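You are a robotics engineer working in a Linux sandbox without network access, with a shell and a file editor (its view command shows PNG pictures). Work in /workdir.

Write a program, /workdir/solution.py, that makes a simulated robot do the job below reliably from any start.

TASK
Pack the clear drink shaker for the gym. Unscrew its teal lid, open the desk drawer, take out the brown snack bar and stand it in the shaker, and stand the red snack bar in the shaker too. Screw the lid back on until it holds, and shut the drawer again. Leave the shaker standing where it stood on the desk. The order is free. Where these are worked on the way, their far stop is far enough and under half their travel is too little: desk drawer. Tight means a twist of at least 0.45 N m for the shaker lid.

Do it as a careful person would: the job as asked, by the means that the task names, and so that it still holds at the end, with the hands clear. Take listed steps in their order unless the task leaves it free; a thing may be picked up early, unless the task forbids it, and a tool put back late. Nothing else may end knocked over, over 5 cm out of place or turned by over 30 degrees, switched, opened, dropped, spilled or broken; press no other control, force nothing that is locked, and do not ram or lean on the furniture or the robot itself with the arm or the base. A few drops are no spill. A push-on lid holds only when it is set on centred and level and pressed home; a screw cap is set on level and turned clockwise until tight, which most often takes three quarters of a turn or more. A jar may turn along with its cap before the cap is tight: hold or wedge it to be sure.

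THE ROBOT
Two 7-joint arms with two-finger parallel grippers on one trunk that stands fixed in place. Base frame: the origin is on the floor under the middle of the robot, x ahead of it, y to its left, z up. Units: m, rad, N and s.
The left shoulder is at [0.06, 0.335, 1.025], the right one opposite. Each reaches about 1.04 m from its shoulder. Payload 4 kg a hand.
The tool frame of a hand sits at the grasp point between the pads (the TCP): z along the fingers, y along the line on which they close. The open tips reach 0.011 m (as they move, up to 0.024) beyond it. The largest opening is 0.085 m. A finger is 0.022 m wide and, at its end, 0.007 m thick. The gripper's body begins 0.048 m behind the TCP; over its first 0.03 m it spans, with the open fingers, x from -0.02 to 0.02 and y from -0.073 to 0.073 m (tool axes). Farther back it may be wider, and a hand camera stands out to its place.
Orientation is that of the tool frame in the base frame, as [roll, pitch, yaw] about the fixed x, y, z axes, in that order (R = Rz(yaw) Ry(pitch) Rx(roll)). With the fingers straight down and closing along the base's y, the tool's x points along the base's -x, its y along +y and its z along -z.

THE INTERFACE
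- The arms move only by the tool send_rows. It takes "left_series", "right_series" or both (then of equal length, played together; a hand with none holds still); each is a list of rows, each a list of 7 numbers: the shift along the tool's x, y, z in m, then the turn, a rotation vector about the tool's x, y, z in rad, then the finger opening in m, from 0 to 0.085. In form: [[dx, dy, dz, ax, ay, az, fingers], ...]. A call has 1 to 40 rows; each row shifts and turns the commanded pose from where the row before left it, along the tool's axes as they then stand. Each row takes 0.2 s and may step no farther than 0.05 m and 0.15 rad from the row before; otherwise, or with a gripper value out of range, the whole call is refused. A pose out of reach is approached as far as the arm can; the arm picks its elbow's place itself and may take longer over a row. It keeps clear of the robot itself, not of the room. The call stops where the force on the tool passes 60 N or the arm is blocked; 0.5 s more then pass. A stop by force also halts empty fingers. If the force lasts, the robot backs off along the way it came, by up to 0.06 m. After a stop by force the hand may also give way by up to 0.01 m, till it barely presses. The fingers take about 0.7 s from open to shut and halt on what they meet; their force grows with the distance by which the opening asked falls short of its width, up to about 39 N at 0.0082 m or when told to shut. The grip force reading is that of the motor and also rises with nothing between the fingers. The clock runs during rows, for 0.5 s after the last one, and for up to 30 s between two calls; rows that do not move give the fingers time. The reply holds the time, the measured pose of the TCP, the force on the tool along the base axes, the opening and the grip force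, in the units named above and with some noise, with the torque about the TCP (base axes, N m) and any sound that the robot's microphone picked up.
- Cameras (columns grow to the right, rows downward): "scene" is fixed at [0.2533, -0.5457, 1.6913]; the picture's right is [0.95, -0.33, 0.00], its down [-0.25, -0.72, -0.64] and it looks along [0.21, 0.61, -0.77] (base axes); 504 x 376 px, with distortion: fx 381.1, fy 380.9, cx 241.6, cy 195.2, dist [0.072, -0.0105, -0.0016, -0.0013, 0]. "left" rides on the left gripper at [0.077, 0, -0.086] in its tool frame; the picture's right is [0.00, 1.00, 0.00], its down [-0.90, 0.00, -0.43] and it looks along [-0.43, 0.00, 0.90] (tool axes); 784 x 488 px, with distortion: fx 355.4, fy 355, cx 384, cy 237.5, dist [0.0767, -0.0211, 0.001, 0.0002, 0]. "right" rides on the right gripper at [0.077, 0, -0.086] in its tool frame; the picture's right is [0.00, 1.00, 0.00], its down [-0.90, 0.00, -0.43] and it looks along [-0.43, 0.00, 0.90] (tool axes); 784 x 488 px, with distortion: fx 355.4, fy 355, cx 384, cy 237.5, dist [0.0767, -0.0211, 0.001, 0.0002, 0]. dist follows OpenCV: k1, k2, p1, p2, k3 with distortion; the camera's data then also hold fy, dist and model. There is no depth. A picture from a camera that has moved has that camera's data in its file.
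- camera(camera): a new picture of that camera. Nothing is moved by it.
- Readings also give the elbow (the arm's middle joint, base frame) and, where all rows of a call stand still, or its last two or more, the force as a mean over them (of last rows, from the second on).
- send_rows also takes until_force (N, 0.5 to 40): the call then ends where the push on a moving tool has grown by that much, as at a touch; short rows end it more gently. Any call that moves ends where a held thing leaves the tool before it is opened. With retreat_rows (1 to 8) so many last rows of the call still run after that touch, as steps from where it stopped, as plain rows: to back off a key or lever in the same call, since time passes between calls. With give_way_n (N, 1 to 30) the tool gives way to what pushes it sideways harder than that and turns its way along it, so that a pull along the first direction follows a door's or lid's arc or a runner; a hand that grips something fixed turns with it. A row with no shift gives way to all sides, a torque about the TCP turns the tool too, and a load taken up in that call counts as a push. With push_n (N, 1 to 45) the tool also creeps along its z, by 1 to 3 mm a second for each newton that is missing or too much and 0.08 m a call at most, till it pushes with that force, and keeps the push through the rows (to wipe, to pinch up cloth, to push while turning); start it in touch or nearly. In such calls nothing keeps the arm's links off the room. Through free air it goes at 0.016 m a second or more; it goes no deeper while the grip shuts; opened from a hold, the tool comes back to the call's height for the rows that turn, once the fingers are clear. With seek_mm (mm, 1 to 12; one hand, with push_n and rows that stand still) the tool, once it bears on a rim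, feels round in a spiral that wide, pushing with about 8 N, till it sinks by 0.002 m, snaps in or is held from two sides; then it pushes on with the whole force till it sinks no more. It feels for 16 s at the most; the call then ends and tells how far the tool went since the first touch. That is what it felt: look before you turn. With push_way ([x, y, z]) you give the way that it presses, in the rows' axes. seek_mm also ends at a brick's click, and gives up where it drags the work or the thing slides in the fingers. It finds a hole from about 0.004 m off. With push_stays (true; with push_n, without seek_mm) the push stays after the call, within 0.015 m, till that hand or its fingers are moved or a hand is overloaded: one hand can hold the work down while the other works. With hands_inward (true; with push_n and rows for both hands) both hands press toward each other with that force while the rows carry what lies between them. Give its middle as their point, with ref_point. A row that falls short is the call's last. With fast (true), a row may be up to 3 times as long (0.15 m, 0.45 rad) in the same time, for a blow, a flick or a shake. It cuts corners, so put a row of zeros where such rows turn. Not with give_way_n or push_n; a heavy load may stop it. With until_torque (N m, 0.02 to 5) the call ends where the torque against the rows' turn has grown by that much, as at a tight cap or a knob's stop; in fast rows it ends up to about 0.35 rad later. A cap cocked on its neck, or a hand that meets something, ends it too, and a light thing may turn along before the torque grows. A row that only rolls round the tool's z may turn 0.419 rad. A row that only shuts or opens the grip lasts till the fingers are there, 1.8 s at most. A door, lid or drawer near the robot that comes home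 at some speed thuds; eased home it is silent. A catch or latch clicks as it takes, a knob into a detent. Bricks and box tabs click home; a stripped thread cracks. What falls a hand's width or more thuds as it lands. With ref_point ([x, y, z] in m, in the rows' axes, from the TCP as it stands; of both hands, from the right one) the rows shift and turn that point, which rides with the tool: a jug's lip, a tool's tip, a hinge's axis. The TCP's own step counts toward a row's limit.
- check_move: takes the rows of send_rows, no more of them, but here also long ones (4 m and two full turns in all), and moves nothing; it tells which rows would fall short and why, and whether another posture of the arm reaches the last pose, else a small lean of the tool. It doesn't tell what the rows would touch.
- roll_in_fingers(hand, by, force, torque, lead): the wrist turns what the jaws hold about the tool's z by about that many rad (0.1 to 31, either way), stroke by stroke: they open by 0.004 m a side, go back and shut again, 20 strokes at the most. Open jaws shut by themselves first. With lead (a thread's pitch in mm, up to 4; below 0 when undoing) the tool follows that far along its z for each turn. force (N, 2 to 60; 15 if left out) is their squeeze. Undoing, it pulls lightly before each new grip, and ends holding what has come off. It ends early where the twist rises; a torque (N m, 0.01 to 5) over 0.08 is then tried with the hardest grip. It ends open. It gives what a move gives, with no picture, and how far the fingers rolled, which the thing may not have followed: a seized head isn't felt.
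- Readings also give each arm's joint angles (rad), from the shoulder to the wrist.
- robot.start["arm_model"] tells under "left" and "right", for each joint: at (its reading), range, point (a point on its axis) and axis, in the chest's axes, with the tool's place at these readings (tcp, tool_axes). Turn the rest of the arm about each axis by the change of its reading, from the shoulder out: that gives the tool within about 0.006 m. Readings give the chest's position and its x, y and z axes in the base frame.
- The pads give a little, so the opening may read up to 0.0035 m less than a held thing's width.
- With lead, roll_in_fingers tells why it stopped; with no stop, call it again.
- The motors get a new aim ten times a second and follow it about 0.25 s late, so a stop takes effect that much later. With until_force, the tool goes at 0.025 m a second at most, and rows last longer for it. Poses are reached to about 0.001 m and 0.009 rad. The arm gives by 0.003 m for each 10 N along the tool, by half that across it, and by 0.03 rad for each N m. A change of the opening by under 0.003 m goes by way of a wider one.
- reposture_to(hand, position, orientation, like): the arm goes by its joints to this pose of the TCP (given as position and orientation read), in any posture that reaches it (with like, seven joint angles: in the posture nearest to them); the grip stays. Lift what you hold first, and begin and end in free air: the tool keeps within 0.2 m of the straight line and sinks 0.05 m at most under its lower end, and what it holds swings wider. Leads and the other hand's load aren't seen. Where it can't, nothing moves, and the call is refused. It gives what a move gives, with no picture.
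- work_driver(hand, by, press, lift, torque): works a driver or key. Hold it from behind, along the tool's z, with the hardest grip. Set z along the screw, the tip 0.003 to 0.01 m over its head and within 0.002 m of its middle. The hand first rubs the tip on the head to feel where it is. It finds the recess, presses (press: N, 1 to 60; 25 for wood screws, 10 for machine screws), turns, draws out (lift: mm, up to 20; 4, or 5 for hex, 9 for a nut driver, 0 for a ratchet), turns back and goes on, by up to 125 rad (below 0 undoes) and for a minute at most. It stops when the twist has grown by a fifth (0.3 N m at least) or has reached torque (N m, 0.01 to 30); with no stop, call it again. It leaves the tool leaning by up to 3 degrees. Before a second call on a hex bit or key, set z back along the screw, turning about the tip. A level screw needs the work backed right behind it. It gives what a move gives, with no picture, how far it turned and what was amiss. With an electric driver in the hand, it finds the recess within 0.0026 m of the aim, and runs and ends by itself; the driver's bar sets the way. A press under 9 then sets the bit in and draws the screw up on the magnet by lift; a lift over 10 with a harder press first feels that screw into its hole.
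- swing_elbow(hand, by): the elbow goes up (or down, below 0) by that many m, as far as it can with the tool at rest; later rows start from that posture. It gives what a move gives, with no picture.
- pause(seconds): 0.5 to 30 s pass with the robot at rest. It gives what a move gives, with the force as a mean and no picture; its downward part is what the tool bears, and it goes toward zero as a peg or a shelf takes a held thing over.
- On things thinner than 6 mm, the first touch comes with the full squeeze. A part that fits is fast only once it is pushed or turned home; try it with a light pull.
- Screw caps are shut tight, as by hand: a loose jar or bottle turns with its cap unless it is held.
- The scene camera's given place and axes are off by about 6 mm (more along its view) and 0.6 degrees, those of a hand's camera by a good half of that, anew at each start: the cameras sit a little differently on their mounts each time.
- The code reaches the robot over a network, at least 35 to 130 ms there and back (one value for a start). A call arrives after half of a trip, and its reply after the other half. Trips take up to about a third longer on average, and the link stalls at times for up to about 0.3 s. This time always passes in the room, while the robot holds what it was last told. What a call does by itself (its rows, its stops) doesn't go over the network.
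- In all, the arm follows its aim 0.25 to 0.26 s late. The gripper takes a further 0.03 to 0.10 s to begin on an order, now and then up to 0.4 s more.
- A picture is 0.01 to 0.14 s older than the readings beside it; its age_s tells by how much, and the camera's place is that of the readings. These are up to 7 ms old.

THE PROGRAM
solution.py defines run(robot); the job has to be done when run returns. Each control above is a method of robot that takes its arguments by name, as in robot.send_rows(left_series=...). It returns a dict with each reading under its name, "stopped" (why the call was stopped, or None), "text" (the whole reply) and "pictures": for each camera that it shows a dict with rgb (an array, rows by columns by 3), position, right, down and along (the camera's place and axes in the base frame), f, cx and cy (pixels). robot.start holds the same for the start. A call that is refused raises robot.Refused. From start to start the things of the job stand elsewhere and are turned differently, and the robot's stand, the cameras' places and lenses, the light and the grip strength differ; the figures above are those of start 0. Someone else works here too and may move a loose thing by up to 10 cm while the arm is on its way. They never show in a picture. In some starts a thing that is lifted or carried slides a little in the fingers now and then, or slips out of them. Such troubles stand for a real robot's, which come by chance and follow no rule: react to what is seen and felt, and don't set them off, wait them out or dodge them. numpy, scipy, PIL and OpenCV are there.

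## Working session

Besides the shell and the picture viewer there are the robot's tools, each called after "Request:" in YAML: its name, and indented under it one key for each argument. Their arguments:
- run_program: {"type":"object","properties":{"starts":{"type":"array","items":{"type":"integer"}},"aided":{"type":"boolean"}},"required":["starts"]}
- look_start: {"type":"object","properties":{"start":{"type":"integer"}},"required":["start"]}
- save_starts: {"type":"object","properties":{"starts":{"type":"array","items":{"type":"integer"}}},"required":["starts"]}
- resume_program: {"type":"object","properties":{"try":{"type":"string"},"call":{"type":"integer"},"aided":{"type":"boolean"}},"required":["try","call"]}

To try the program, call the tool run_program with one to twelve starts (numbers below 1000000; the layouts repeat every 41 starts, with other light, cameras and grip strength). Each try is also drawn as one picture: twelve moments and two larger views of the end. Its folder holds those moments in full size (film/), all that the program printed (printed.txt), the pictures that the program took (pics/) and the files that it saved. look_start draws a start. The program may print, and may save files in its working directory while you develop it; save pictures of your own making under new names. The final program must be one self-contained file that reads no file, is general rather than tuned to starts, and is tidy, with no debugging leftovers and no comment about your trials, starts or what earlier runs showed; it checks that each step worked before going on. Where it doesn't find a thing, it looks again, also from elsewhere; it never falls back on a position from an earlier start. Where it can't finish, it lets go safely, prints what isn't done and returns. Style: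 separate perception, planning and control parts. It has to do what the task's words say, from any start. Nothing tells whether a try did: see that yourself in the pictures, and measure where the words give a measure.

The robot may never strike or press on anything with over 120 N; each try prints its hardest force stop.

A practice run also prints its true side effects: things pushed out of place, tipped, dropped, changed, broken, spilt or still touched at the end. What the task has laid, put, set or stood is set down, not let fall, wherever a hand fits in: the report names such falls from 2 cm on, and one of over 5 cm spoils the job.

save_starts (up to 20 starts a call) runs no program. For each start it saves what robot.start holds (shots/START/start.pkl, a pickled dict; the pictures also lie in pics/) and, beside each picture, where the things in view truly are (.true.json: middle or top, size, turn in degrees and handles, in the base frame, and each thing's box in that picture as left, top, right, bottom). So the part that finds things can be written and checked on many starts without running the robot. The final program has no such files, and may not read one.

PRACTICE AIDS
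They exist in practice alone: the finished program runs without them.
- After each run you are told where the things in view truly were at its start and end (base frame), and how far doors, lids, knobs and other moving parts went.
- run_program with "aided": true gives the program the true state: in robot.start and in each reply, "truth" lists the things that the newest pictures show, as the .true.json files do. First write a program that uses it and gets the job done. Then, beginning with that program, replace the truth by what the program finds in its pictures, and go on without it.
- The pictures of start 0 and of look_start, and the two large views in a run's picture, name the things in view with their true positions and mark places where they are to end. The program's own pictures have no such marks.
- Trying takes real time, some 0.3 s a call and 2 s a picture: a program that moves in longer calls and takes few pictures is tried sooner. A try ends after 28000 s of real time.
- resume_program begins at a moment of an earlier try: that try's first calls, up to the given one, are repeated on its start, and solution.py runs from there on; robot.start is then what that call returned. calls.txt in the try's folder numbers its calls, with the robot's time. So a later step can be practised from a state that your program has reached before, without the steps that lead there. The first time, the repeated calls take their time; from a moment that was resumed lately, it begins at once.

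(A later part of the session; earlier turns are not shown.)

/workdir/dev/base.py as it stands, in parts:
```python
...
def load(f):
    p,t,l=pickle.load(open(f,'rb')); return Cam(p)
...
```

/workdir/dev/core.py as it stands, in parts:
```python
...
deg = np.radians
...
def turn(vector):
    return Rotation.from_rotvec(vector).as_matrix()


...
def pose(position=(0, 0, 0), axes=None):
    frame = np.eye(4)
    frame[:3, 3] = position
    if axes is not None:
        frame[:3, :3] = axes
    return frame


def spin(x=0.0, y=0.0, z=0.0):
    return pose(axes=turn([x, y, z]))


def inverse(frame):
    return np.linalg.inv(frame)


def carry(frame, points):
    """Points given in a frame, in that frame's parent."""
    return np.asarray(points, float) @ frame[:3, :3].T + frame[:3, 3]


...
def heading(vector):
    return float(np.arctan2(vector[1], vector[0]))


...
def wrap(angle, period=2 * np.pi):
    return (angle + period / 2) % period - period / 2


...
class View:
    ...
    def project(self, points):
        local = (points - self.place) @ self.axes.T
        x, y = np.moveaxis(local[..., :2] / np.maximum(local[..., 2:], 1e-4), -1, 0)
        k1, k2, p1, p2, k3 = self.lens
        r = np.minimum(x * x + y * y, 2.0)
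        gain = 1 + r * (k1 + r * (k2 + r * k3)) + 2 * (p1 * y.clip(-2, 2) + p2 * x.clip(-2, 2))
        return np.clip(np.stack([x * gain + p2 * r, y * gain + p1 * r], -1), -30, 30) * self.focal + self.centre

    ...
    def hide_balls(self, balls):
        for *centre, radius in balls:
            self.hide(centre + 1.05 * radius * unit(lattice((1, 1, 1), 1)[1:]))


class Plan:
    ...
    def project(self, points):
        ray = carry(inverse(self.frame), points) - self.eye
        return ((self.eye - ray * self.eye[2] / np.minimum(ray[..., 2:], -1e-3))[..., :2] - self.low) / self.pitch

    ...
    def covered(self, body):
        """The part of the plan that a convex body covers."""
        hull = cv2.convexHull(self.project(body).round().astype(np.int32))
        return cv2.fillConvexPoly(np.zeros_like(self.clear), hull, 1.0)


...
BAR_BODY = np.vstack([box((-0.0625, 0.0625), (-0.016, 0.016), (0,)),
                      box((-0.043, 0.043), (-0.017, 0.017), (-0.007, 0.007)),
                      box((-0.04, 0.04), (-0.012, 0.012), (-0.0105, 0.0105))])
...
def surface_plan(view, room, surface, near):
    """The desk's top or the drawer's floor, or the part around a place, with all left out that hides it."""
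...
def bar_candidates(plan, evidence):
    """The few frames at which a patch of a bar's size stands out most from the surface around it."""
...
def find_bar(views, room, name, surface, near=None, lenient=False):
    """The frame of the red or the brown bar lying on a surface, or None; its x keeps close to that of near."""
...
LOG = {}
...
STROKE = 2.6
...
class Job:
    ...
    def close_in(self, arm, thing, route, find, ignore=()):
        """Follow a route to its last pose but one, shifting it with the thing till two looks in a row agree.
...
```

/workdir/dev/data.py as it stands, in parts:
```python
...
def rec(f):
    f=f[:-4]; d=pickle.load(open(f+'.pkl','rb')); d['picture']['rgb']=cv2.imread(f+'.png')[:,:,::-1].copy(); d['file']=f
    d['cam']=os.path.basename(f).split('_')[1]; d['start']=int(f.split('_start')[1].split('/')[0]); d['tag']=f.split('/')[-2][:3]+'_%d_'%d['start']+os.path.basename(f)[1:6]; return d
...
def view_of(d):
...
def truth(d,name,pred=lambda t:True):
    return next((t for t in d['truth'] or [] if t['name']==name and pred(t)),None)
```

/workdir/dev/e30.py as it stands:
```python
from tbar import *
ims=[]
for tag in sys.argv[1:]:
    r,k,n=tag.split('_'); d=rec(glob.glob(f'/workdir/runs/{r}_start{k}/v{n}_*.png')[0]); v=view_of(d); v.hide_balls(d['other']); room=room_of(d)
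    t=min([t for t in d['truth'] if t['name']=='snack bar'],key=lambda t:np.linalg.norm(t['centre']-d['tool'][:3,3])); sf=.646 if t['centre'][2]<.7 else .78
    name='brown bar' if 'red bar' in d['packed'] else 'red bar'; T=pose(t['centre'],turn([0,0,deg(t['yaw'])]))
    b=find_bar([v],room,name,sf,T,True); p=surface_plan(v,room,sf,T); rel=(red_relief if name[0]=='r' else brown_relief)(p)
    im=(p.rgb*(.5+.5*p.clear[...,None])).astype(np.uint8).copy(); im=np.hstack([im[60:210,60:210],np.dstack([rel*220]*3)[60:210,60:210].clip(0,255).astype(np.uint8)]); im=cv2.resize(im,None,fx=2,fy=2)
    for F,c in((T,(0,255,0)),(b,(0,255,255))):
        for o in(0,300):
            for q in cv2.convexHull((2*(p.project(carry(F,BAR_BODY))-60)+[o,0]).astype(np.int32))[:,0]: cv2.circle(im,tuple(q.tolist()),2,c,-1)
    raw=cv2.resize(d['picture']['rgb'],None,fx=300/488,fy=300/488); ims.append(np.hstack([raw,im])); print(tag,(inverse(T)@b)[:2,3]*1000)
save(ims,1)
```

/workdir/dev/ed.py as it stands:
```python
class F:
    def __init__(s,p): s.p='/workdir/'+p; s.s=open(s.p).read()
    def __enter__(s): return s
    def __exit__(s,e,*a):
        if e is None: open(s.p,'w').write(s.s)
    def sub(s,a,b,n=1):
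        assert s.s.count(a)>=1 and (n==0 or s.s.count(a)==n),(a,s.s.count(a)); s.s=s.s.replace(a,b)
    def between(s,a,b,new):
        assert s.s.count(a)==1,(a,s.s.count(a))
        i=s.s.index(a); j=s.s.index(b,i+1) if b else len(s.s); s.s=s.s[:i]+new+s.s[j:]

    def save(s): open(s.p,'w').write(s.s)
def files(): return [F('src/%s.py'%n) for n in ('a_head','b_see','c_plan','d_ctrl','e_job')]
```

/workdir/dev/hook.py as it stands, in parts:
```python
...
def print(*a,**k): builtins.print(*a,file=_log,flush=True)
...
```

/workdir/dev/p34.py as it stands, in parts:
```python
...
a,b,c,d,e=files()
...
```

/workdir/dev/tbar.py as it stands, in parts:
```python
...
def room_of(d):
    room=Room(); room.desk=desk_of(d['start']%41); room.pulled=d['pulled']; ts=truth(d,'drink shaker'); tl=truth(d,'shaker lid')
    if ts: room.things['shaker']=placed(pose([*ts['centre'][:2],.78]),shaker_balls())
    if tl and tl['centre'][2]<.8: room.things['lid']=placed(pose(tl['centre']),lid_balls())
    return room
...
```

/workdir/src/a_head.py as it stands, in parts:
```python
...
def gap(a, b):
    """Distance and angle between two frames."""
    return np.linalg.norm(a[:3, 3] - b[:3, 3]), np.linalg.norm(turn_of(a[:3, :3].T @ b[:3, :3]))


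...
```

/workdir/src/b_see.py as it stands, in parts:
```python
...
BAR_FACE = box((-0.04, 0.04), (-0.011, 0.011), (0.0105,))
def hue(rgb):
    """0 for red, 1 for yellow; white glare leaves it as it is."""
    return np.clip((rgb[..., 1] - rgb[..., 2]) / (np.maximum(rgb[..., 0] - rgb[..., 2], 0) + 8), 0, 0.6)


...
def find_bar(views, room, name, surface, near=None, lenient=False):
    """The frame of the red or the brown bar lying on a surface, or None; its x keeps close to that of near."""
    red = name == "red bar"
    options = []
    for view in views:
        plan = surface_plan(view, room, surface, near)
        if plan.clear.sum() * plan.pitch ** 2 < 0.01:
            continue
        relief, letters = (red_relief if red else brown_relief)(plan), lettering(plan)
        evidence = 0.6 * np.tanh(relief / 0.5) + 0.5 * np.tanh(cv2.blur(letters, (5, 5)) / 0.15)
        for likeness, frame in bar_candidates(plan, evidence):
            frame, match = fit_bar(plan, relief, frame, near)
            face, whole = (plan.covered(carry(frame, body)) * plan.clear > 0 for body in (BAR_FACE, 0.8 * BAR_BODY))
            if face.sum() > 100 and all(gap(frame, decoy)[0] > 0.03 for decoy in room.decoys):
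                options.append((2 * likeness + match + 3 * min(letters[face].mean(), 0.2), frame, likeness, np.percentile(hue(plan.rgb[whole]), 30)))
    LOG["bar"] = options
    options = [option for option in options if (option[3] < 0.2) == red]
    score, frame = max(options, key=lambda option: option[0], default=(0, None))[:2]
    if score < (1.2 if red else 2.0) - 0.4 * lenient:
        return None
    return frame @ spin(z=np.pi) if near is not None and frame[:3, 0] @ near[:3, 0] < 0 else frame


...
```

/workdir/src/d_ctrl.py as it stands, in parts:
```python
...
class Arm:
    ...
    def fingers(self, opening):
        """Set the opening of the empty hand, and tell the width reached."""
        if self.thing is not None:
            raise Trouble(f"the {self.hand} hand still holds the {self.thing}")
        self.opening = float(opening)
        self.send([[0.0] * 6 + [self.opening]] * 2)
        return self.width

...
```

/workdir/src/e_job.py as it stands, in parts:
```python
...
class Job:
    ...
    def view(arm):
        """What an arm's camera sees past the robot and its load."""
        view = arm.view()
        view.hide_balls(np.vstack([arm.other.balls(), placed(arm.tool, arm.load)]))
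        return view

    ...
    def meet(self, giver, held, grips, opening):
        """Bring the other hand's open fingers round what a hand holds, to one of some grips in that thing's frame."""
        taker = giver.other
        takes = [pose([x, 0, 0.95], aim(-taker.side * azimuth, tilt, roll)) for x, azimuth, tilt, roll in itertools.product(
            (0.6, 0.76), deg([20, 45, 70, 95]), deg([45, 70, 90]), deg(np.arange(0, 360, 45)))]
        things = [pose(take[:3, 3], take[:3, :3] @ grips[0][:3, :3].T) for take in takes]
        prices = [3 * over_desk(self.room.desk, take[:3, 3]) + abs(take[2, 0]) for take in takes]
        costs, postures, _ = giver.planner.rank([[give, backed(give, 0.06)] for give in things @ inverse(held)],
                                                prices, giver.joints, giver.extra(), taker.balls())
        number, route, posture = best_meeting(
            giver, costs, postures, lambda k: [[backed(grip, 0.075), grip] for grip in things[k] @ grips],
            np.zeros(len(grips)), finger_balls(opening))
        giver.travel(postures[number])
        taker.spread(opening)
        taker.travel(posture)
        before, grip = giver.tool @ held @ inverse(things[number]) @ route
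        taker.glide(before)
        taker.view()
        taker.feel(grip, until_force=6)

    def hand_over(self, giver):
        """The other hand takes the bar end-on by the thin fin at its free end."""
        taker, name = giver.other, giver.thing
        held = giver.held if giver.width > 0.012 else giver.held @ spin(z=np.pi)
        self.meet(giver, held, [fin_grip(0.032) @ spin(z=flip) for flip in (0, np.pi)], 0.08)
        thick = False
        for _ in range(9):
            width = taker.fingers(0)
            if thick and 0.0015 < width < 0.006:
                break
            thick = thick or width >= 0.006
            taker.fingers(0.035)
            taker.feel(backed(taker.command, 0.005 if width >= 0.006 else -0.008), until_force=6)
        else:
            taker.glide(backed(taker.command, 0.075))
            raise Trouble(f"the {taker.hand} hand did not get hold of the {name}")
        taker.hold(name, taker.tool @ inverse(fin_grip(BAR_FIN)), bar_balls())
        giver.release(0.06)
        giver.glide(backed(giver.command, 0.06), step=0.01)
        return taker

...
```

```bash
cd /workdir; cat > dev/sm2 <<'E'
#!/bin/bash
# shorter summary: leaves out small slides
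/workdir/dev/sm $1 ${2:-130} | grep -v -e '!! from' -e 'cpu ' | awk -F'[()]' '/SLID/{split($2,a," "); if (a[1]*a[1]+a[2]*a[2]+a[3]*a[3]<150) next} /find_bar.*close_in.*ERR/{split($2,a," "); if (a[1]*a[1]+4*a[2]*a[2]<220) next} {print}' | uniq
grep -h STROKE /workdir/runs/$1_start*/log.txt | awk '{printf "%s%s ", $2, ($3=="True"?"T|":"")}'; echo; grep -c HOVER /workdir/runs/$1_start*/log.txt | cut -d: -f2 | tr '\n' ' '
E
chmod +x dev/sm2; dev/sm2 037 | head -90
```

```text
## 037_start101
114    MOVED snack bar (-13.0 58.0 0.0) since 113 r send_rows take_bar/close_in hand at 0.17
116    MOVED snack bar (-5.0 21.0 0.0) since 115 r send_rows pack/take_bar hand at 0.25
215   see find_bar take_bar/close_in (-67.7 -3.5 0.5) -10 deg ERR [1.67 1.52] 
253   see find_bar take_bar/close_in (-71.0 -5.3 0.5) -11 deg ERR [1.67 1.58] 
263   see find_bar take_bar/close_in (-14.2 6.0 0.5) 1 deg ERR [1.98 1.42] 
274   see find_bar take_bar/close_in (-21.4 2.9 0.5) -3 deg ERR [2.06 1.87] 
276   see find_bar take_bar/close_in (-21.5 3.0 0.5) -4 deg ERR [2.11 1.94] 
All done.
## 037_start102
119   see find_bar take_bar/locate_bar (17.3 -42.4 0.5) 90 deg ERR [1.35 1.19] 
139 !! take_bar/lift_bar the red bar left the left hand | 
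Trouble: the red bar left the left hand.
140    MOVED snack bar (-6.0 7.0 0.0) since 138 l send_rows let_go hand at 0.05
146   see find_bar take_bar/locate_bar (-33.1 -43.9 0.5) 72 deg ERR [1.3  1.28] 
166    MOVED snack bar (4.0 4.0 0.0) since 165 l send_rows pack/take_bar hand at 0.03
373    SLID r lid (2.8 0.0 -15.3) tilt 8 cap/put_lid_on F [-0.2 -0.1 -0.3] [0.  0.7 1.2]
387    SLID r lid (2.6 -0.1 -22.7) tilt 7 put_lid_on/present F [0.5 0.  0.4] [ 0.3 -0.3 -1.6]
Trouble: the lid does not find the neck.
426 !! let_go/put_down reposture_to was refused: it found no way there; nothing moved | 
429    SLID r lid (3.1 -0.1 -25.9) tilt 8 let_go/put_down F [-0.4 -0.1  0. ] [-0.5 -0.6 -0.1]
All done.
## 037_start103
All done.
## 037_start104
16   see find_bar survey/locate_bar (27.5 1.5 0.5) 1 deg ERR [1.66 1.6 ] 
113    MOVED snack bar (-4.0 -2.0 1.0) since 112 l send_rows pack/take_bar hand at 0.02
311 !! put_lid_on/present reposture_to was refused: it found no way there; nothing moved | 
All done.
## 037_start105
53    SLID l shaker (-31.6 -0.1 0.1) tilt 1 uncap/present F [-1.2 -0.1 -1.3] [-0.8  0.   0.1]
All done.
## 037_start106
113    MOVED snack bar (11.0 -24.0 1.0) since 112 l send_rows take_bar/close_in hand at 0.11
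114    MOVED snack bar (8.0 -18.0 -1.0) since 113 l camera take_bar/close_in hand at 0.13
114   see find_bar take_bar/close_in (-31.3 -7.5 0.5) 6 deg ERR [2.51 1.77] 
115    MOVED snack bar (18.0 -40.0 0.0) since 114 l send_rows take_bar/close_in hand at 0.16
131    MOVED snack bar (6.0 2.0 0.0) since 130 l send_rows pack/take_bar hand at 0.04
All done.
## 037_start107
278   see find_shaker take_shaker/close_in (5.9 -1.4 0.0) ERR [ 0.79  0.6  -0.  ] 
All done.
## 037_start108
120 !! take_bar/lift_bar the red bar left the right hand | 
Trouble: the red bar left the right hand.
121    MOVED snack bar (-7.0 -4.0 -1.0) since 119 r send_rows let_go hand at 0.05
All done.
## 037_start109
109    MOVED snack bar (9.0 -57.0 0.0) since 108 l send_rows take_bar/close_in hand at 0.16
127    MOVED snack bar (7.0 3.0 0.0) since 126 l send_rows pack/take_bar hand at 0.04
All done.
## 037_start110
All done.
2.30 2.22T| 2.30 2.12T| 2.30 2.13T| 2.29 2.14T| 2.30 2.20T| 2.30 2.14T| 2.30 2.15T| 2.30 2.13T| 2.30 2.13T| 2.30 2.12T| 
1 5 1 1 1 1 1 1 1 1 
```

View /workdir/runs/037_start102/film.png

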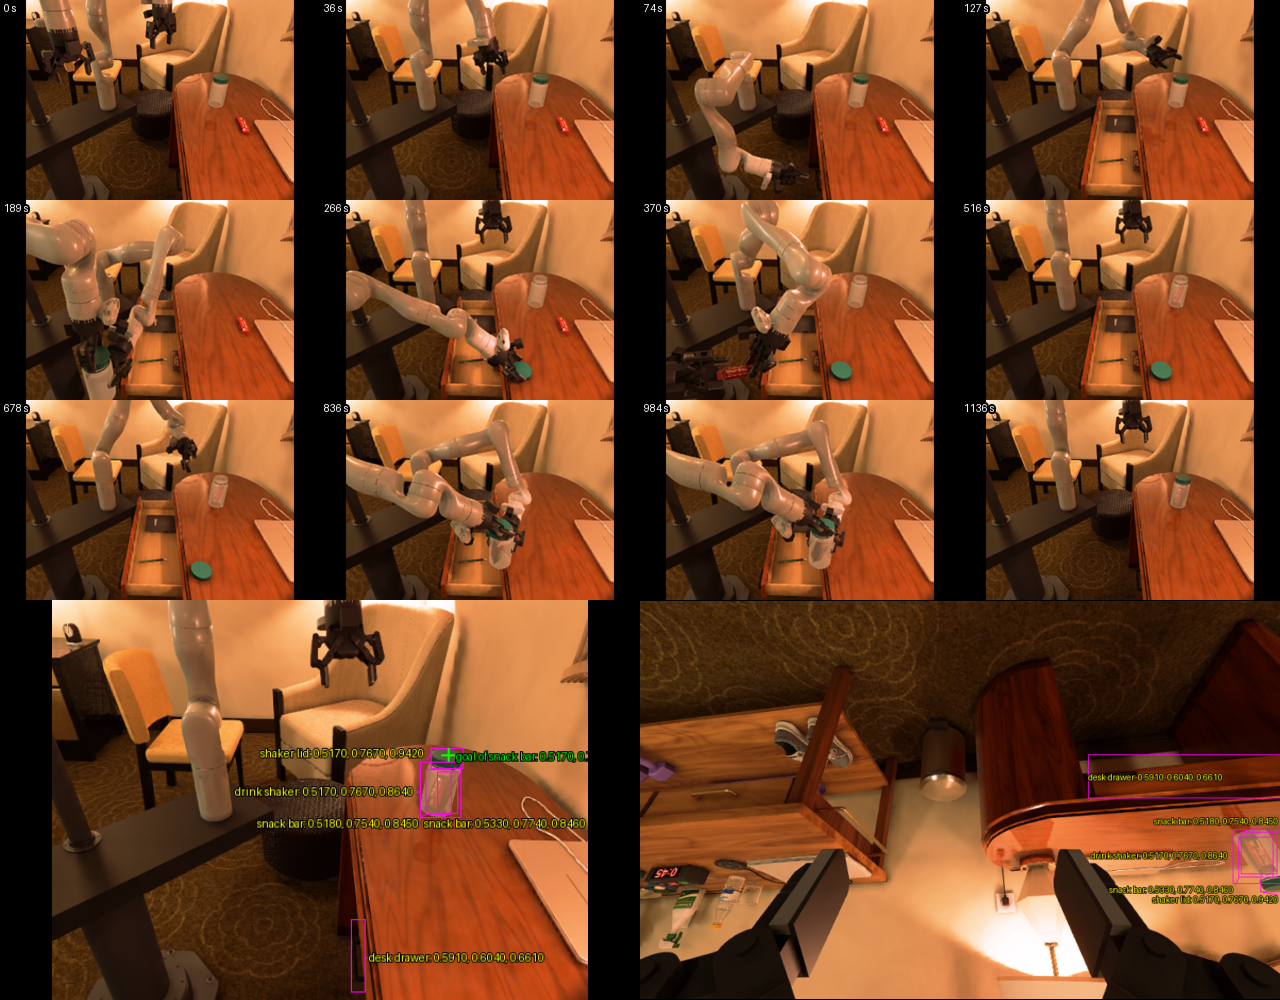

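```bash
cd /workdir && sed -n '/== pack brown/,/lift_bar/p' runs/037_start101/log.txt | cut -c1-130; cd dev; python e30.py 037_101_215 037_101_274 037_104_016 037_102_119
```

```text
== pack brown bar call 198 t 432.6
203   see find_bar take_bar/locate_bar (5.4 12.1 0.5) -13 deg [2.13 1.26] 
215   see find_bar take_bar/close_in (-67.7 -3.5 0.5) -10 deg ERR [1.67 1.52] 
226   see find_bar take_bar/close_in None [1.57 1.22] 
233   see find_bar take_bar/locate_bar None [1.94 1.26] 
235   see find_bar take_bar/locate_bar None [1.81 1.17] 
238   see find_bar take_bar/locate_bar None [1.26 1.06] 
241   see find_bar take_bar/locate_bar (10.8 -4.0 0.5) 3 deg [2.19 1.51] 
251   see find_bar take_bar/close_in (-6.6 -4.6 0.5) -10 deg ERR [1.87 1.82] 
253   see find_bar take_bar/close_in (-71.0 -5.3 0.5) -11 deg ERR [1.67 1.58] 
263   see find_bar take_bar/close_in (-14.2 6.0 0.5) 1 deg ERR [1.98 1.42] 
274   see find_bar take_bar/close_in (-21.4 2.9 0.5) -3 deg ERR [2.06 1.87] 
276   see find_bar take_bar/close_in (-21.5 3.0 0.5) -4 deg ERR [2.11 1.94] 
279 l pack/take_bar (672.9 69.8 669.7) F [0.9 0.7 1.3] Mz -0.02 w 33.0 
280    held l brown bar (11.5 0.1 19.1) tilt 0 take_bar/lift_bar F [ 0.4  0.3 -1.2] [ 0.  -1.4  0.1]
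037_101_215 [42.5875 -5.697 ]
037_101_274 [20.1794  0.9622]
037_104_016 [10.1172 17.974 ]Traceback (most recent call last):
  File "/workdir/dev/e30.py", line 11, in <module>
    for q in cv2.convexHull((2*(p.project(carry(F,BAR_BODY))-60)+[o,0]).astype(np.int32))[:,0]: cv2.circle(im,tuple(q.tolist()),2,c,-1)
                                          ~~~~~^^^^^^^^^^^^
  File "/workdir/dev/core.py", line 92, in carry
    return np.asarray(points, float) @ frame[:3, :3].T + frame[:3, 3]
                                       ~~~~~^^^^^^^^
TypeError: 'NoneType' object is not subscriptable
```

View /workdir/pics/m.png

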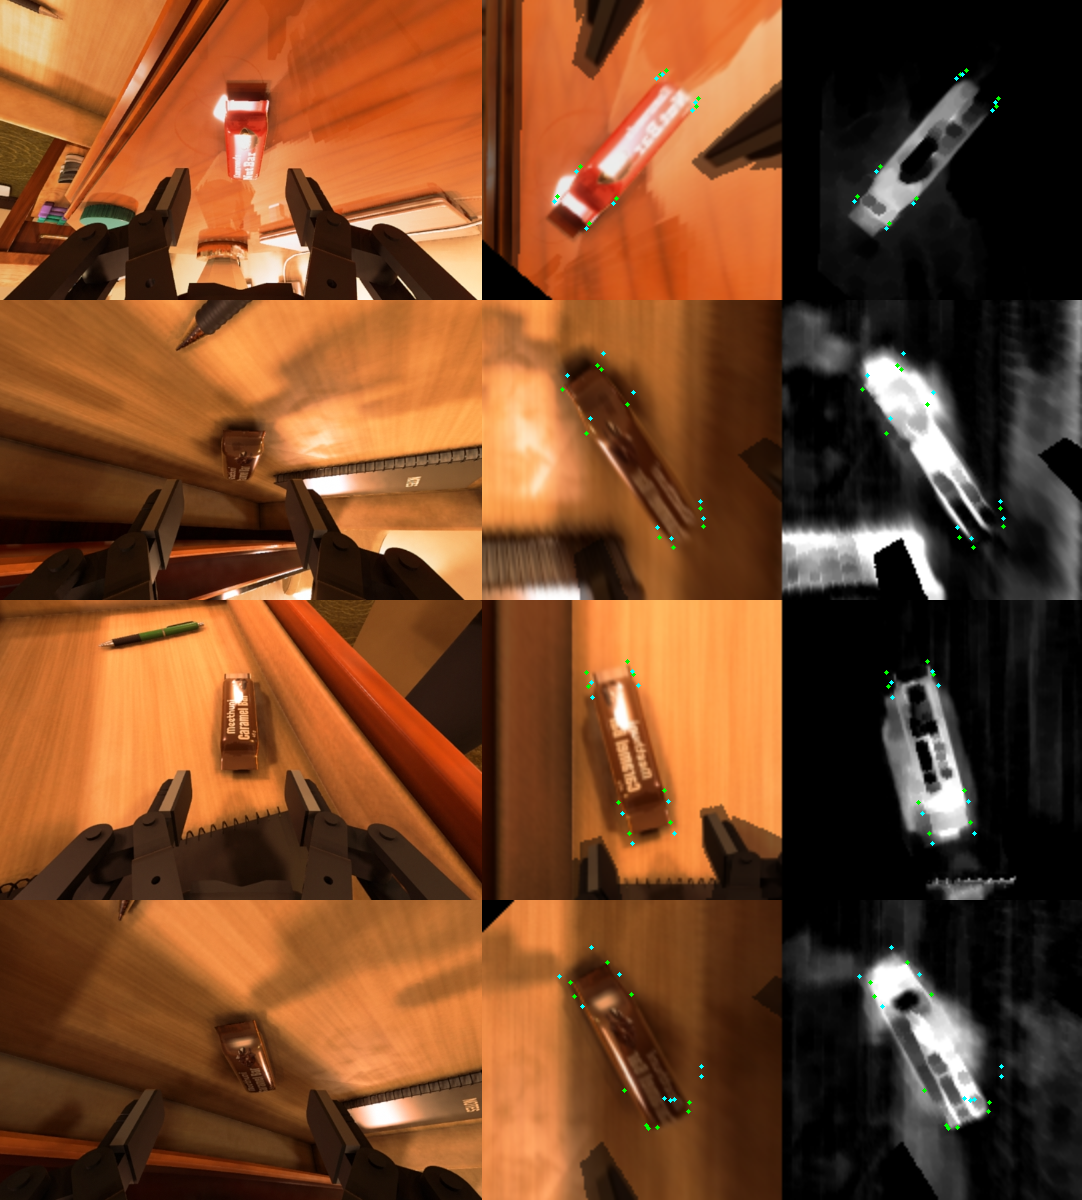

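```bash
cd /workdir/dev; sed -i 's/b=find_bar(\[v\],room,name,sf,T,True);/b=find_bar([v],room,name,sf,T,True); b=T if b is None else b;/' e30.py; python e30.py 037_101_203 037_101_215 037_101_274 037_102_119
```

```text
037_101_203 [1.8428 7.2806]
037_101_215 [42.5875 -5.697 ]
037_101_274 [20.1794  0.9622]
037_102_119 [-0.  0.]
```

View /workdir/pics/m.png

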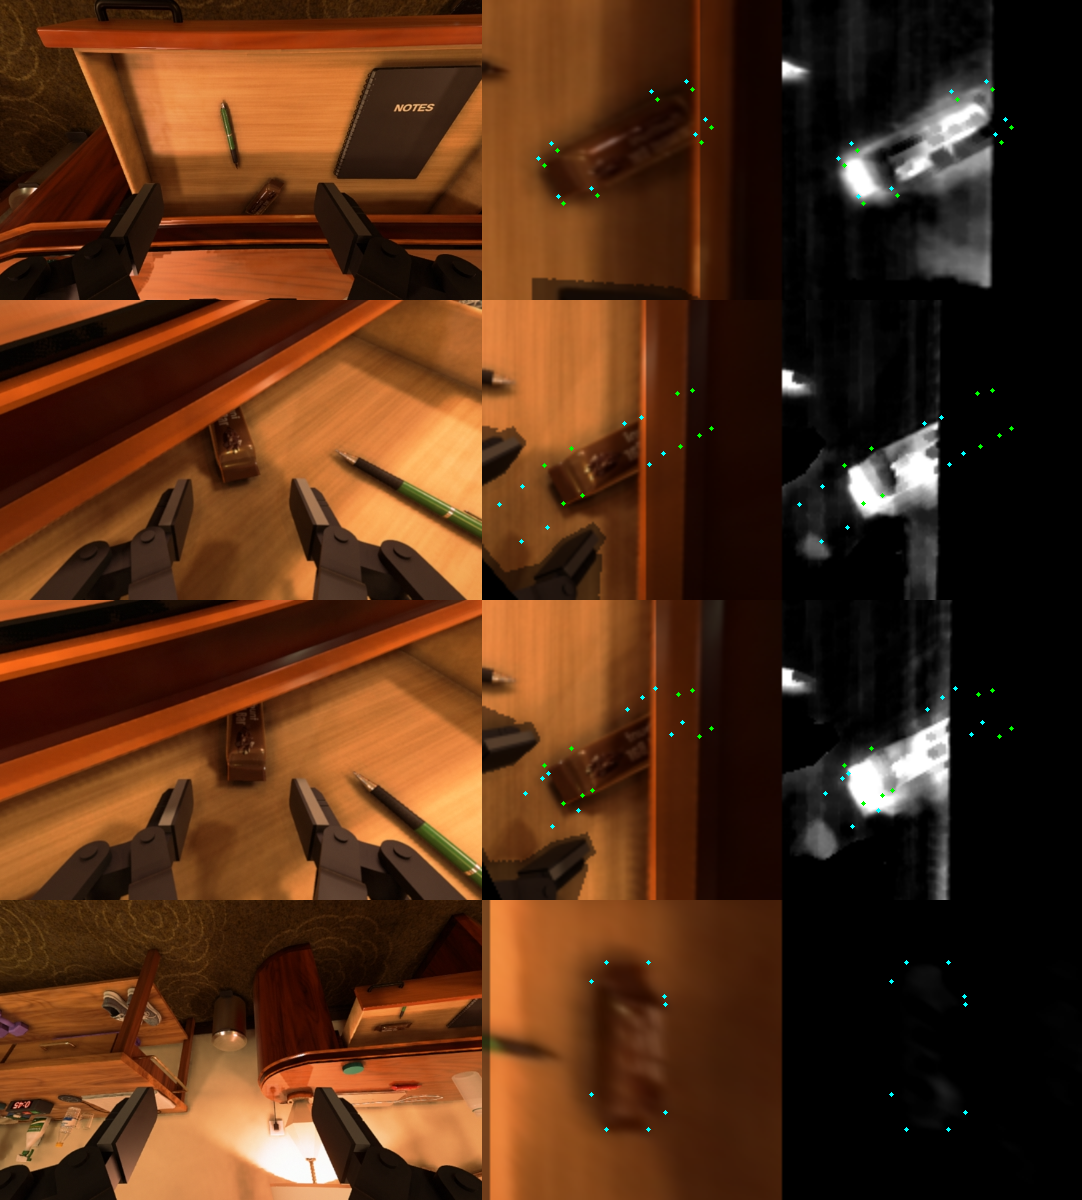

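```bash
cd /workdir/dev; cat > tb2.py <<'E'
from tbar import *
# re-run find_bar on all saved views; prints error statistics
import multiprocessing as mp
def one(f):
    d=rec(f)
    if d['cam']=='scene' or not d['truth']: return None
    name='brown bar' if 'red bar' in d['packed'] else 'red bar'; sf=.646 if name[0]=='b' else .78
    if 'drawer_views' in f and sf>.7 or 'overview' in f and sf<.7 or sf<.7 and d['pulled']<.1: return None
    t=truth(d,'snack bar',lambda t:abs(t['centre'][2]-sf-.0105)<.004); v=view_of(d); v.hide_balls(d['other']); room=room_of(d)
    T=t and pose(t['centre'],turn([0,0,deg(t['yaw'])])); close='close_in' in f
    if close and (t is None or np.linalg.norm(T[:3,3]-d['tool'][:3,3])>.19): return None
    rng=np.random.default_rng(int(d['tag'].split('_')[2])); near=T@pose([*rng.normal(0,.005,2),0])@spin(z=rng.normal(0,.07)) if close else None
    b=find_bar([v],room,name,sf,near,close); o=[x for x in LOG['bar'] if (x[3]<.2)==(name[0]=='r')]; vis=0
    if t: p=surface_plan(v,room,sf,near); c=p.covered(carry(T,BAR_BODY)); vis=(c*p.clear).sum()/max(1,c.sum())
    E=inverse(T)@b if t and b is not None else None
    e=[*(E[:2,3]*1000),np.degrees(wrap(heading(E[:3,0]),np.pi))] if E is not None else [np.nan]*3 if b is None else [999]*3
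    return d['tag'],[name[0]=='b',close,vis,max([x[0] for x in o],default=0),*e]
if __name__=='__main__':
    cv2.setNumThreads(1)
    fs=[f for pat in('take_bar-close_in','drawer_views*','desk_views*') for f in files(pat,sys.argv[1] if len(sys.argv)>1 else '0[23]*')]
    R=[r for r in mp.Pool(2).map(one,fs,8) if r]; pickle.dump(R,open('/tmp/tb2.pkl','wb')); A=np.array([r[1] for r in R],float)
    for br in(0,1):
        for cl in(0,1):
            k=(A[:,0]==br)&(A[:,1]==cl); m=A[k]; e=np.abs(m[:,4:]); lim=(13,7,9) if cl else (30,20,25); bad=(e>lim).any(1)
            print('brown' if br else 'red','close' if cl else 'far',len(m),'missed',int((np.isnan(e[:,0])&(m[:,2]>(.3 if cl else .6))).sum()),'of',int((m[:,2]>.6).sum()),'bad',bad.sum(),'p50',np.nanpercentile(e,50,axis=0).round(1),'p90',np.nanpercentile(e,90,axis=0).round(1))
            if len(sys.argv)>2:
                for i in np.flatnonzero(k)[bad][:int(sys.argv[2])]: print('   ',R[i][0],A[i,2:].round(1))
E
ls ../runs/037_start101 | grep png | sed 's/^v[0-9]*_[a-z]*_//' | sort | uniq -c; time python tb2.py '0[23]*' 12
```

```text
      8 desk_views-overview.png
      5 drawer_views-view_from.png
      1 film.png
      3 hand_over-meet.png
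      2 pack.png
      5 present-watch_shaker.png
      4 return_shaker-watch_shaker.png
      1 seat_lid-watch_shaker.png
      2 survey-overview.png
     10 take_bar-close_in.png
      2 take_lid-close_in.png
      8 take_shaker-close_in.png
      4 take_shaker-grip_shaker.png
red far 282 missed 3 of 260 bad 24 p50 [6.3 2.9 2.2] p90 [15.5 17.2  6.8]
    024_23_013_l [ 1.   1.3  2.1 26.   7.4]
    024_23_015_l [ 1.   1.3  6.8 30.1  2.5]
    024_23_150_l [ 1.   1.2  3.8 28.5  7. ]
    024_24_015_l [ 1.   1.3  8.7 22.1  1.3]
    026_26_013_l [  1.    1.4  23.2 -20.2  -3.2]
    026_30_014_r [  0.5   1.3  -6.   20.7 -80.9]
    026_30_016_r [  0.5   1.3  -6.8  13.  -80.1]
    026_30_102_r [  0.6   1.3  -4.1  32.  -54.4]
    033_30_014_r [  0.6   1.3  -5.6  36.5 -51.4]
    033_30_016_r [  0.6   1.3  -4.1  37.7 -53.5]
    035_34_013_l [  1.    1.4 -14.6  21.3  -3.7]
    035_34_015_l [  1.    1.4 -15.1  24.3  -5.6]
red close 104 missed 0 of 104 bad 3 p50 [1.4 0.5 0.4] p90 [4.8 1.7 1.4]
    026_33_119_r [  1.    3.2  -3.  -12.6  -0.3]
    035_35_119_l [ 1.   2.  18.4 -0.1  1.6]
    037_106_114_l [ 1.   2.5 30.1 10.4  7.1]
brown far 327 missed 11 of 80 bad 0 p50 [2.8 1.9 1. ] p90 [11.   6.2  4.1]
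brown close 109 missed 1 of 108 bad 10 p50 [1.7 2.2 1.5] p90 [9.1 4.7 5.1]
    023_45_227_r [  1.    2.8 -15.   -2.7   1.7]
    023_45_229_r [  1.    2.8 -15.3  -2.4   0.7]
    026_29_193_r [ 1.   2.4 -9.2 -8.1 -2.6]
    026_29_205_r [ 1.   2.4 -1.1 -9.9  0. ]
    035_39_197_r [ 1.   2.3  9.4 -7.5  8.4]
    037_101_215_l [  0.6   1.8  -3.2  -3.4 -25.7]
    037_101_251_l [ 0.7  2.  47.1 -6.2 -4.5]
    037_101_253_l [ 0.6  1.8 59.  -5.7 -6.4]
    037_101_263_l [ 0.9  2.  13.9 -9.   3.8]
    037_101_274_l [  0.7   2.2  12.4   2.3 -10.5]
real	3m0.806s
user	5m42.661s
sys	0m12.040s
```

```bash
cd /workdir/dev && python - <<'E'
from ed import *
a,b,c,d,e=files()
b.between('def bar_candidates','def fit_bar','''def bar_candidates(plan, evidence):
    """The few frames at which a patch of a bar's size, which may be partly hidden, stands out most."""
    def mean(mask):
        total, seen = (cv2.filter2D(image, -1, np.float32(mask / mask.sum()), borderType=cv2.BORDER_CONSTANT)
                       for image in coarse)
        return total / np.maximum(seen, 0.6)

    coarse = [cv2.blur(image, (3, 3))[::2, ::2] for image in (evidence * plan.clear, plan.clear)]
    pitch = 2 * plan.pitch
    x, y = np.meshgrid(*[pitch * np.arange(-32, 33)] * 2)
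    yaws, scores = deg(np.arange(0, 180, 10)), []
    for yaw in yaws:
        along, across = np.abs(x * np.cos(yaw) + y * np.sin(yaw)), np.abs(y * np.cos(yaw) - x * np.sin(yaw))
        inside = (along < 0.056) & (across < 0.016)
        beside = (along < 0.056) & (across > 0.026) & (across < 0.042)
        beyond = (along > 0.07) & (along < 0.09) & (across < 0.02)
        scores.append(mean(inside) - 0.5 * mean(beside) - 0.5 * mean(beyond))
    best, turned = np.max(scores, axis=0), np.argmax(scores, axis=0)
    for _ in range(3):
        row, column = np.unravel_index(best.argmax(), best.shape)
        place = pose(plan.spots[2 * row, 2 * column]) @ spin(z=yaws[turned[row, column]])
        if best[row, column] > 0.15:
            yield best[row, column], plan.frame @ place
        cv2.circle(best, (int(column), int(row)), int(0.05 / pitch), 0.0, -1)


''')
b.save()
E
cd .. && ./build && cd dev && python tb2.py '0[23]*' 12 | grep -v '^    0[23][0-9]_[0-9]*_01[3-6]'
```

```text
Still running in the background as job /tmp/bash_jobs.1000/9d948f6d5a25 (pid 10839).
```

```bash
cat /tmp/bash_jobs.1000/9d948f6d5a25/stdout
```

```text
red far 282 missed 4 of 260 bad 26 p50 [6.3 2.8 2.3] p90 [16.3 17.5  6.6]
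    024_23_150_l [ 1.   1.2  3.8 28.5  7. ]
    035_34_109_l [  1.    1.3 -15.6  23.4  -4.7]
    035_34_127_l [  1.    1.4 -11.5  22.1  -4.2]
    035_37_107_r [  0.4   1.3  -8.1   3.5 -41.7]
red close 104 missed 0 of 104 bad 3 p50 [1.4 0.5 0.4] p90 [4.8 1.7 1.4]
    026_33_119_r [  1.    3.2  -3.  -12.6  -0.3]
    035_35_119_l [ 1.   2.  18.4 -0.1  1.6]
    037_106_114_l [ 1.   2.5 30.1 10.4  7.1]
brown far 327 missed 17 of 80 bad 0 p50 [2.3 1.9 1. ] p90 [9.8 6.1 6.2]
brown close 109 missed 1 of 108 bad 8 p50 [1.7 2.1 1.5] p90 [8.8 4.4 4.9]
    023_45_227_r [  1.    2.8 -15.1  -2.7   1.7]
    023_45_229_r [  1.    2.8 -15.3  -2.4   0.7]
    023_83_185_r [  0.8   2.2 -30.3  -0.5  -5.2]
    023_83_189_r [  0.9   2.2 -30.2   0.9  -6.3]
    026_29_193_r [ 1.   2.4 -9.2 -8.1 -2.6]
    026_29_205_r [ 1.   2.4 -1.1 -9.9  0. ]
    035_39_197_r [ 1.   2.3  9.5 -7.6  8.6]
    037_101_263_l [ 0.9  1.9 13.9 -9.   3.8]
```

```bash
cd /workdir/dev && python - <<'E'
from ed import *
a,b,c,d,e=files()
b.between('''    def mean(mask):
        total, seen''','''    pitch = 2 * plan.pitch
''','''    def mean(image, weights):
        return cv2.filter2D(image, -1, np.float32(weights / weights.sum()), borderType=cv2.BORDER_CONSTANT)

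    evidence, clear = (cv2.blur(image, (3, 3))[::2, ::2] for image in (evidence, plan.clear))
''')
b.sub('''        scores.append(mean(inside) - 0.5 * mean(beside) - 0.5 * mean(beyond))
''','''        scores.append(mean(evidence, inside) / np.maximum(mean(clear, inside), 0.7)
                      - mean(evidence, beside / beside.sum() + beyond / beyond.sum()))
''')
b.save()
E
cd .. && ./build && cd dev && timeout 560 python tb2.py '0[23]*' 30 | grep -v '^    0[23][0-9]_[0-9]*_01[3-6]'
```

```text
red far 282 missed 3 of 260 bad 29 p50 [6.2 2.8 2.3] p90 [16.5 18.   7.2]
    024_23_150_l [ 1.   1.2  3.8 28.5  7. ]
    026_30_102_r [  0.6   1.6 -16.1  29.3 -33.8]
    035_34_109_l [  1.    1.3 -15.6  23.4  -4.7]
    035_34_127_l [  1.    1.4 -11.5  22.1  -4.2]
    035_37_107_r [  0.4   1.2  -7.8   1.9 -41.7]
    035_39_107_l [ 1.   1.4  2.2 24.3  5.1]
    036_20_118_l [  0.2   1.7 -29.3  42.   71.5]
    036_30_105_r [  0.5   1.5 -12.9  25.8 -40.7]
    037_102_020_l [  0.3   1.2 -61.  -25.9  55.9]
    037_102_118_l [  0.3   1.6 -30.4  45.   71. ]
    037_102_145_l [  0.2   1.7 -31.2  44.3  71.7]
    037_105_009_l [ 1.   1.2  3.3 26.5  7.4]
    037_105_011_l [ 1.   1.2  3.5 27.6  8.7]
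    037_105_122_l [ 1.   1.3  2.2 22.4  8.3]
    037_106_108_l [ 1.   1.5 63.1 24.9 42.8]
red close 104 missed 0 of 104 bad 3 p50 [1.4 0.5 0.4] p90 [4.8 1.7 1.4]
    026_33_119_r [  1.    3.2  -3.  -12.6  -0.3]
    035_35_119_l [ 1.   2.  18.4 -0.1  1.6]
    037_106_114_l [ 1.   2.5 30.1 10.4  7.1]
brown far 327 missed 16 of 80 bad 0 p50 [2.4 1.9 1.2] p90 [10.5  5.8  6.1]
brown close 109 missed 1 of 108 bad 6 p50 [1.6 2.2 1.5] p90 [8.3 4.6 4.5]
    023_45_227_r [  1.    2.8 -15.   -2.7   1.7]
    023_45_229_r [  1.    2.8 -15.3  -2.4   0.7]
    026_29_193_r [ 1.   2.4 -9.2 -8.1 -2.6]
    026_29_205_r [ 1.   2.4 -1.1 -9.9  0. ]
    035_39_197_r [ 1.   2.3  9.4 -7.5  8.4]
    037_101_263_l [ 0.9  2.  13.9 -9.   3.8]
```

```bash
cd /workdir/dev && python - <<'E'
import pickle,numpy as np
R=pickle.load(open('/tmp/tb2.pkl','rb'))
print([(t,round(r[2],1),round(float(r[3]),2)) for t,r in R if r[0] and not r[1] and np.isnan(r[4]) and r[2]>.6])
print('false',sorted([(round(float(r[3]),2),t) for t,r in R if r[0] and not r[1] and r[2]<.1])[-8:])
print('true',np.percentile([r[3] for t,r in R if r[0] and not r[1] and r[2]>.6],[0,10,25,50,75]).round(2))
E
```

```text
[('026_27_181_l', np.float32(1.0), 1.85), ('026_27_185_l', np.float32(1.0), 1.8), ('026_27_216_r', np.float32(1.0), 1.67), ('026_27_219_r', np.float32(1.0), 1.75), ('036_10_176_r', np.float32(0.8), 1.86), ('036_10_179_r', np.float32(1.0), 1.79), ('036_10_185_r', np.float32(1.0), 1.47), ('036_10_215_r', np.float32(0.8), 1.91), ('036_10_218_r', np.float32(1.0), 1.8), ('036_10_224_r', np.float32(1.0), 1.66), ('037_101_233_l', np.float32(1.0), 1.95), ('037_101_235_l', np.float32(1.0), 1.74), ('037_109_195_l', np.float32(1.0), 2.0), ('037_109_199_l', np.float32(1.0), 1.96), ('037_109_228_r', np.float32(1.0), 1.73), ('037_109_231_r',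 np.float32(1.0), 1.68)]
false [(1.63, '023_83_608_r'), (1.65, '023_83_399_r'), (1.82, '024_22_472_l'), (1.83, '024_22_323_l'), (1.86, '024_22_359_l'), (1.86, '024_22_371_l'), (1.87, '024_22_335_l'), (1.89, '024_22_347_l')]
true [1.47 1.8  2.17 2.57 2.77]
```

```bash
cd /workdir/dev && cat > e31.py <<'E'
from data import *
ims=[]
for f in files('hand_over-meet',sys.argv[1])[::int(sys.argv[2])][:12]:
    d=rec(f); v=view_of(d); B=d['other_tool']@d['other_held']; im=d['picture']['rgb'].copy()
    cv2.polylines(im,[cv2.convexHull(v.project(carry(B,BAR_BODY)).astype(np.int32))],True,(0,255,255),1); ims.append(im[60:340,230:540])
save(ims,4)
E
python e31.py 037 2
```

```text
(no output)
```

View /workdir/pics/m.png

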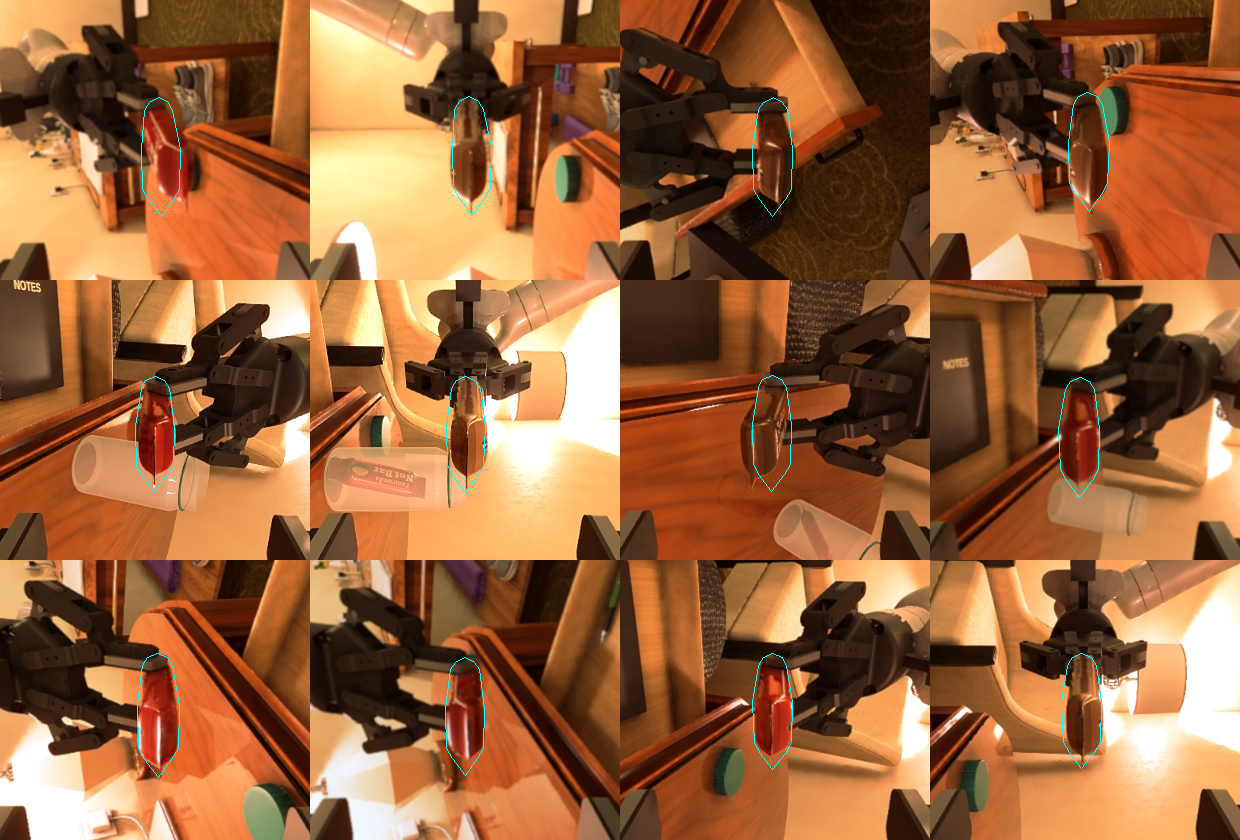

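```bash
cd /workdir/dev && python - <<'E'
from ed import *
a,b,c,d,e=files()
e.sub("        taker.view()\n","")
e.sub("            taker.fingers(0.035)\n","            taker.fingers(0.035 if width > 0.0015 else 0.08)\n")
b.between('''            face, whole = (plan''','''    if score < (1.2 if red''','''            face, whole = (plan.covered(carry(frame, body)) * plan.clear > 0 for body in (BAR_FACE, 0.8 * BAR_BODY))
            if face.sum() < 100 or any(gap(frame, decoy)[0] < 0.03 for decoy in room.decoys):
                continue
            if (np.percentile(hue(plan.rgb[whole]), 30) < 0.2) == red:
                options.append((2 * likeness + match + 3 * min(letters[face].mean(), 0.2), frame))
    LOG["bar"] = options
    score, frame = max(options, key=lambda option: option[0], default=(0, None))
''')
for f in (b,e): f.save()
E
sed -i 's/o=\[x for x in LOG\[.bar.\] if (x\[3\]<.2)==(name\[0\]==.r.)\]/o=LOG["bar"]/' tb2.py
cd .. && sed -i 's|then cat src/a_head.py src/b_see.py src/c_plan.py src/d_ctrl.py src/e_job.py > solution.py; exit; fi|then cat src/a_head.py src/b_see.py src/c_plan.py src/d_ctrl.py src/e_job.py \| grep -v "^ *LOG" > solution.py; exit; fi|' build && ./build final && awk 'length>120{print FILENAME":"FNR": "$0}' src/*.py; grep -n LOG solution.py; python -m pyflakes solution.py; python -m pycodestyle --max-line-length=120 solution.py 2>&1 | head
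```

```text
src/b_see.py:236:                    for view in views for corners, image in ((DESK_OUTLINE, woodiness(view.rgb)), (LAPTOP, view.rgb[..., 2]))]
src/b_see.py:337:     right, down = np.diff(view.project(carry(frame, body[0, 2] * UP + [(0, 0.01, 0), (0, 0, 0), (0, 0, -0.01)])), axis=0)
src/b_see.py:470:         plan.clear *= plan.covered(carry(room.desk, DESK_OUTLINE * [0.96, 0.99, 1])) * (1 - plan.covered(carry(room.desk, lamp)))
src/b_see.py:512:         return 0.0 if near is None else 0.06 * np.exp(-np.sum((frames[:, :2, 3] - near[:2, 3]) ** 2, axis=1) / 0.012 ** 2)
src/b_see.py:519:         frame = settle(frame, lambda frames: match(frames) + familiar(frames), (1.5 * step, step, 0, 0, 0, 15 * step), count)
src/c_plan.py:153:                  post_distance(points, (0.06, 0.33), 0.055, 0.7, 1.07), post_distance(points, (0.06, -0.33), 0.055, 0.7, 1.07),
src/c_plan.py:282:             joined = [way + far[p][::-1] for way, p, ok in zip(ways, partner, clear(new[good], far_nodes[partner])) if ok]
src/e_job.py:337:         """The arm, the route to the shaker and its first posture, for a grip from which it can be carried and tipped."""
src/e_job.py:494:         near, lane = (np.linalg.norm((spots[:, None] - points)[..., :2], axis=2).min(1) for points in (np.array(crowd), lanes))
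src/e_job.py:603:             seated = shifted(shaker, miss + (LID_TOP - LID_HEIGHT) * axis) @ spin(z=heading(lid[:3, 0])) @ inverse(arm.held)
src/e_job.py:758:         takes = [pose([x, 0, 0.95], aim(-taker.side * azimuth, tilt, roll)) for x, azimuth, tilt, roll in itertools.product(
python3.13: No module named pycodestyle
python3.13: No module named pyflakes
```

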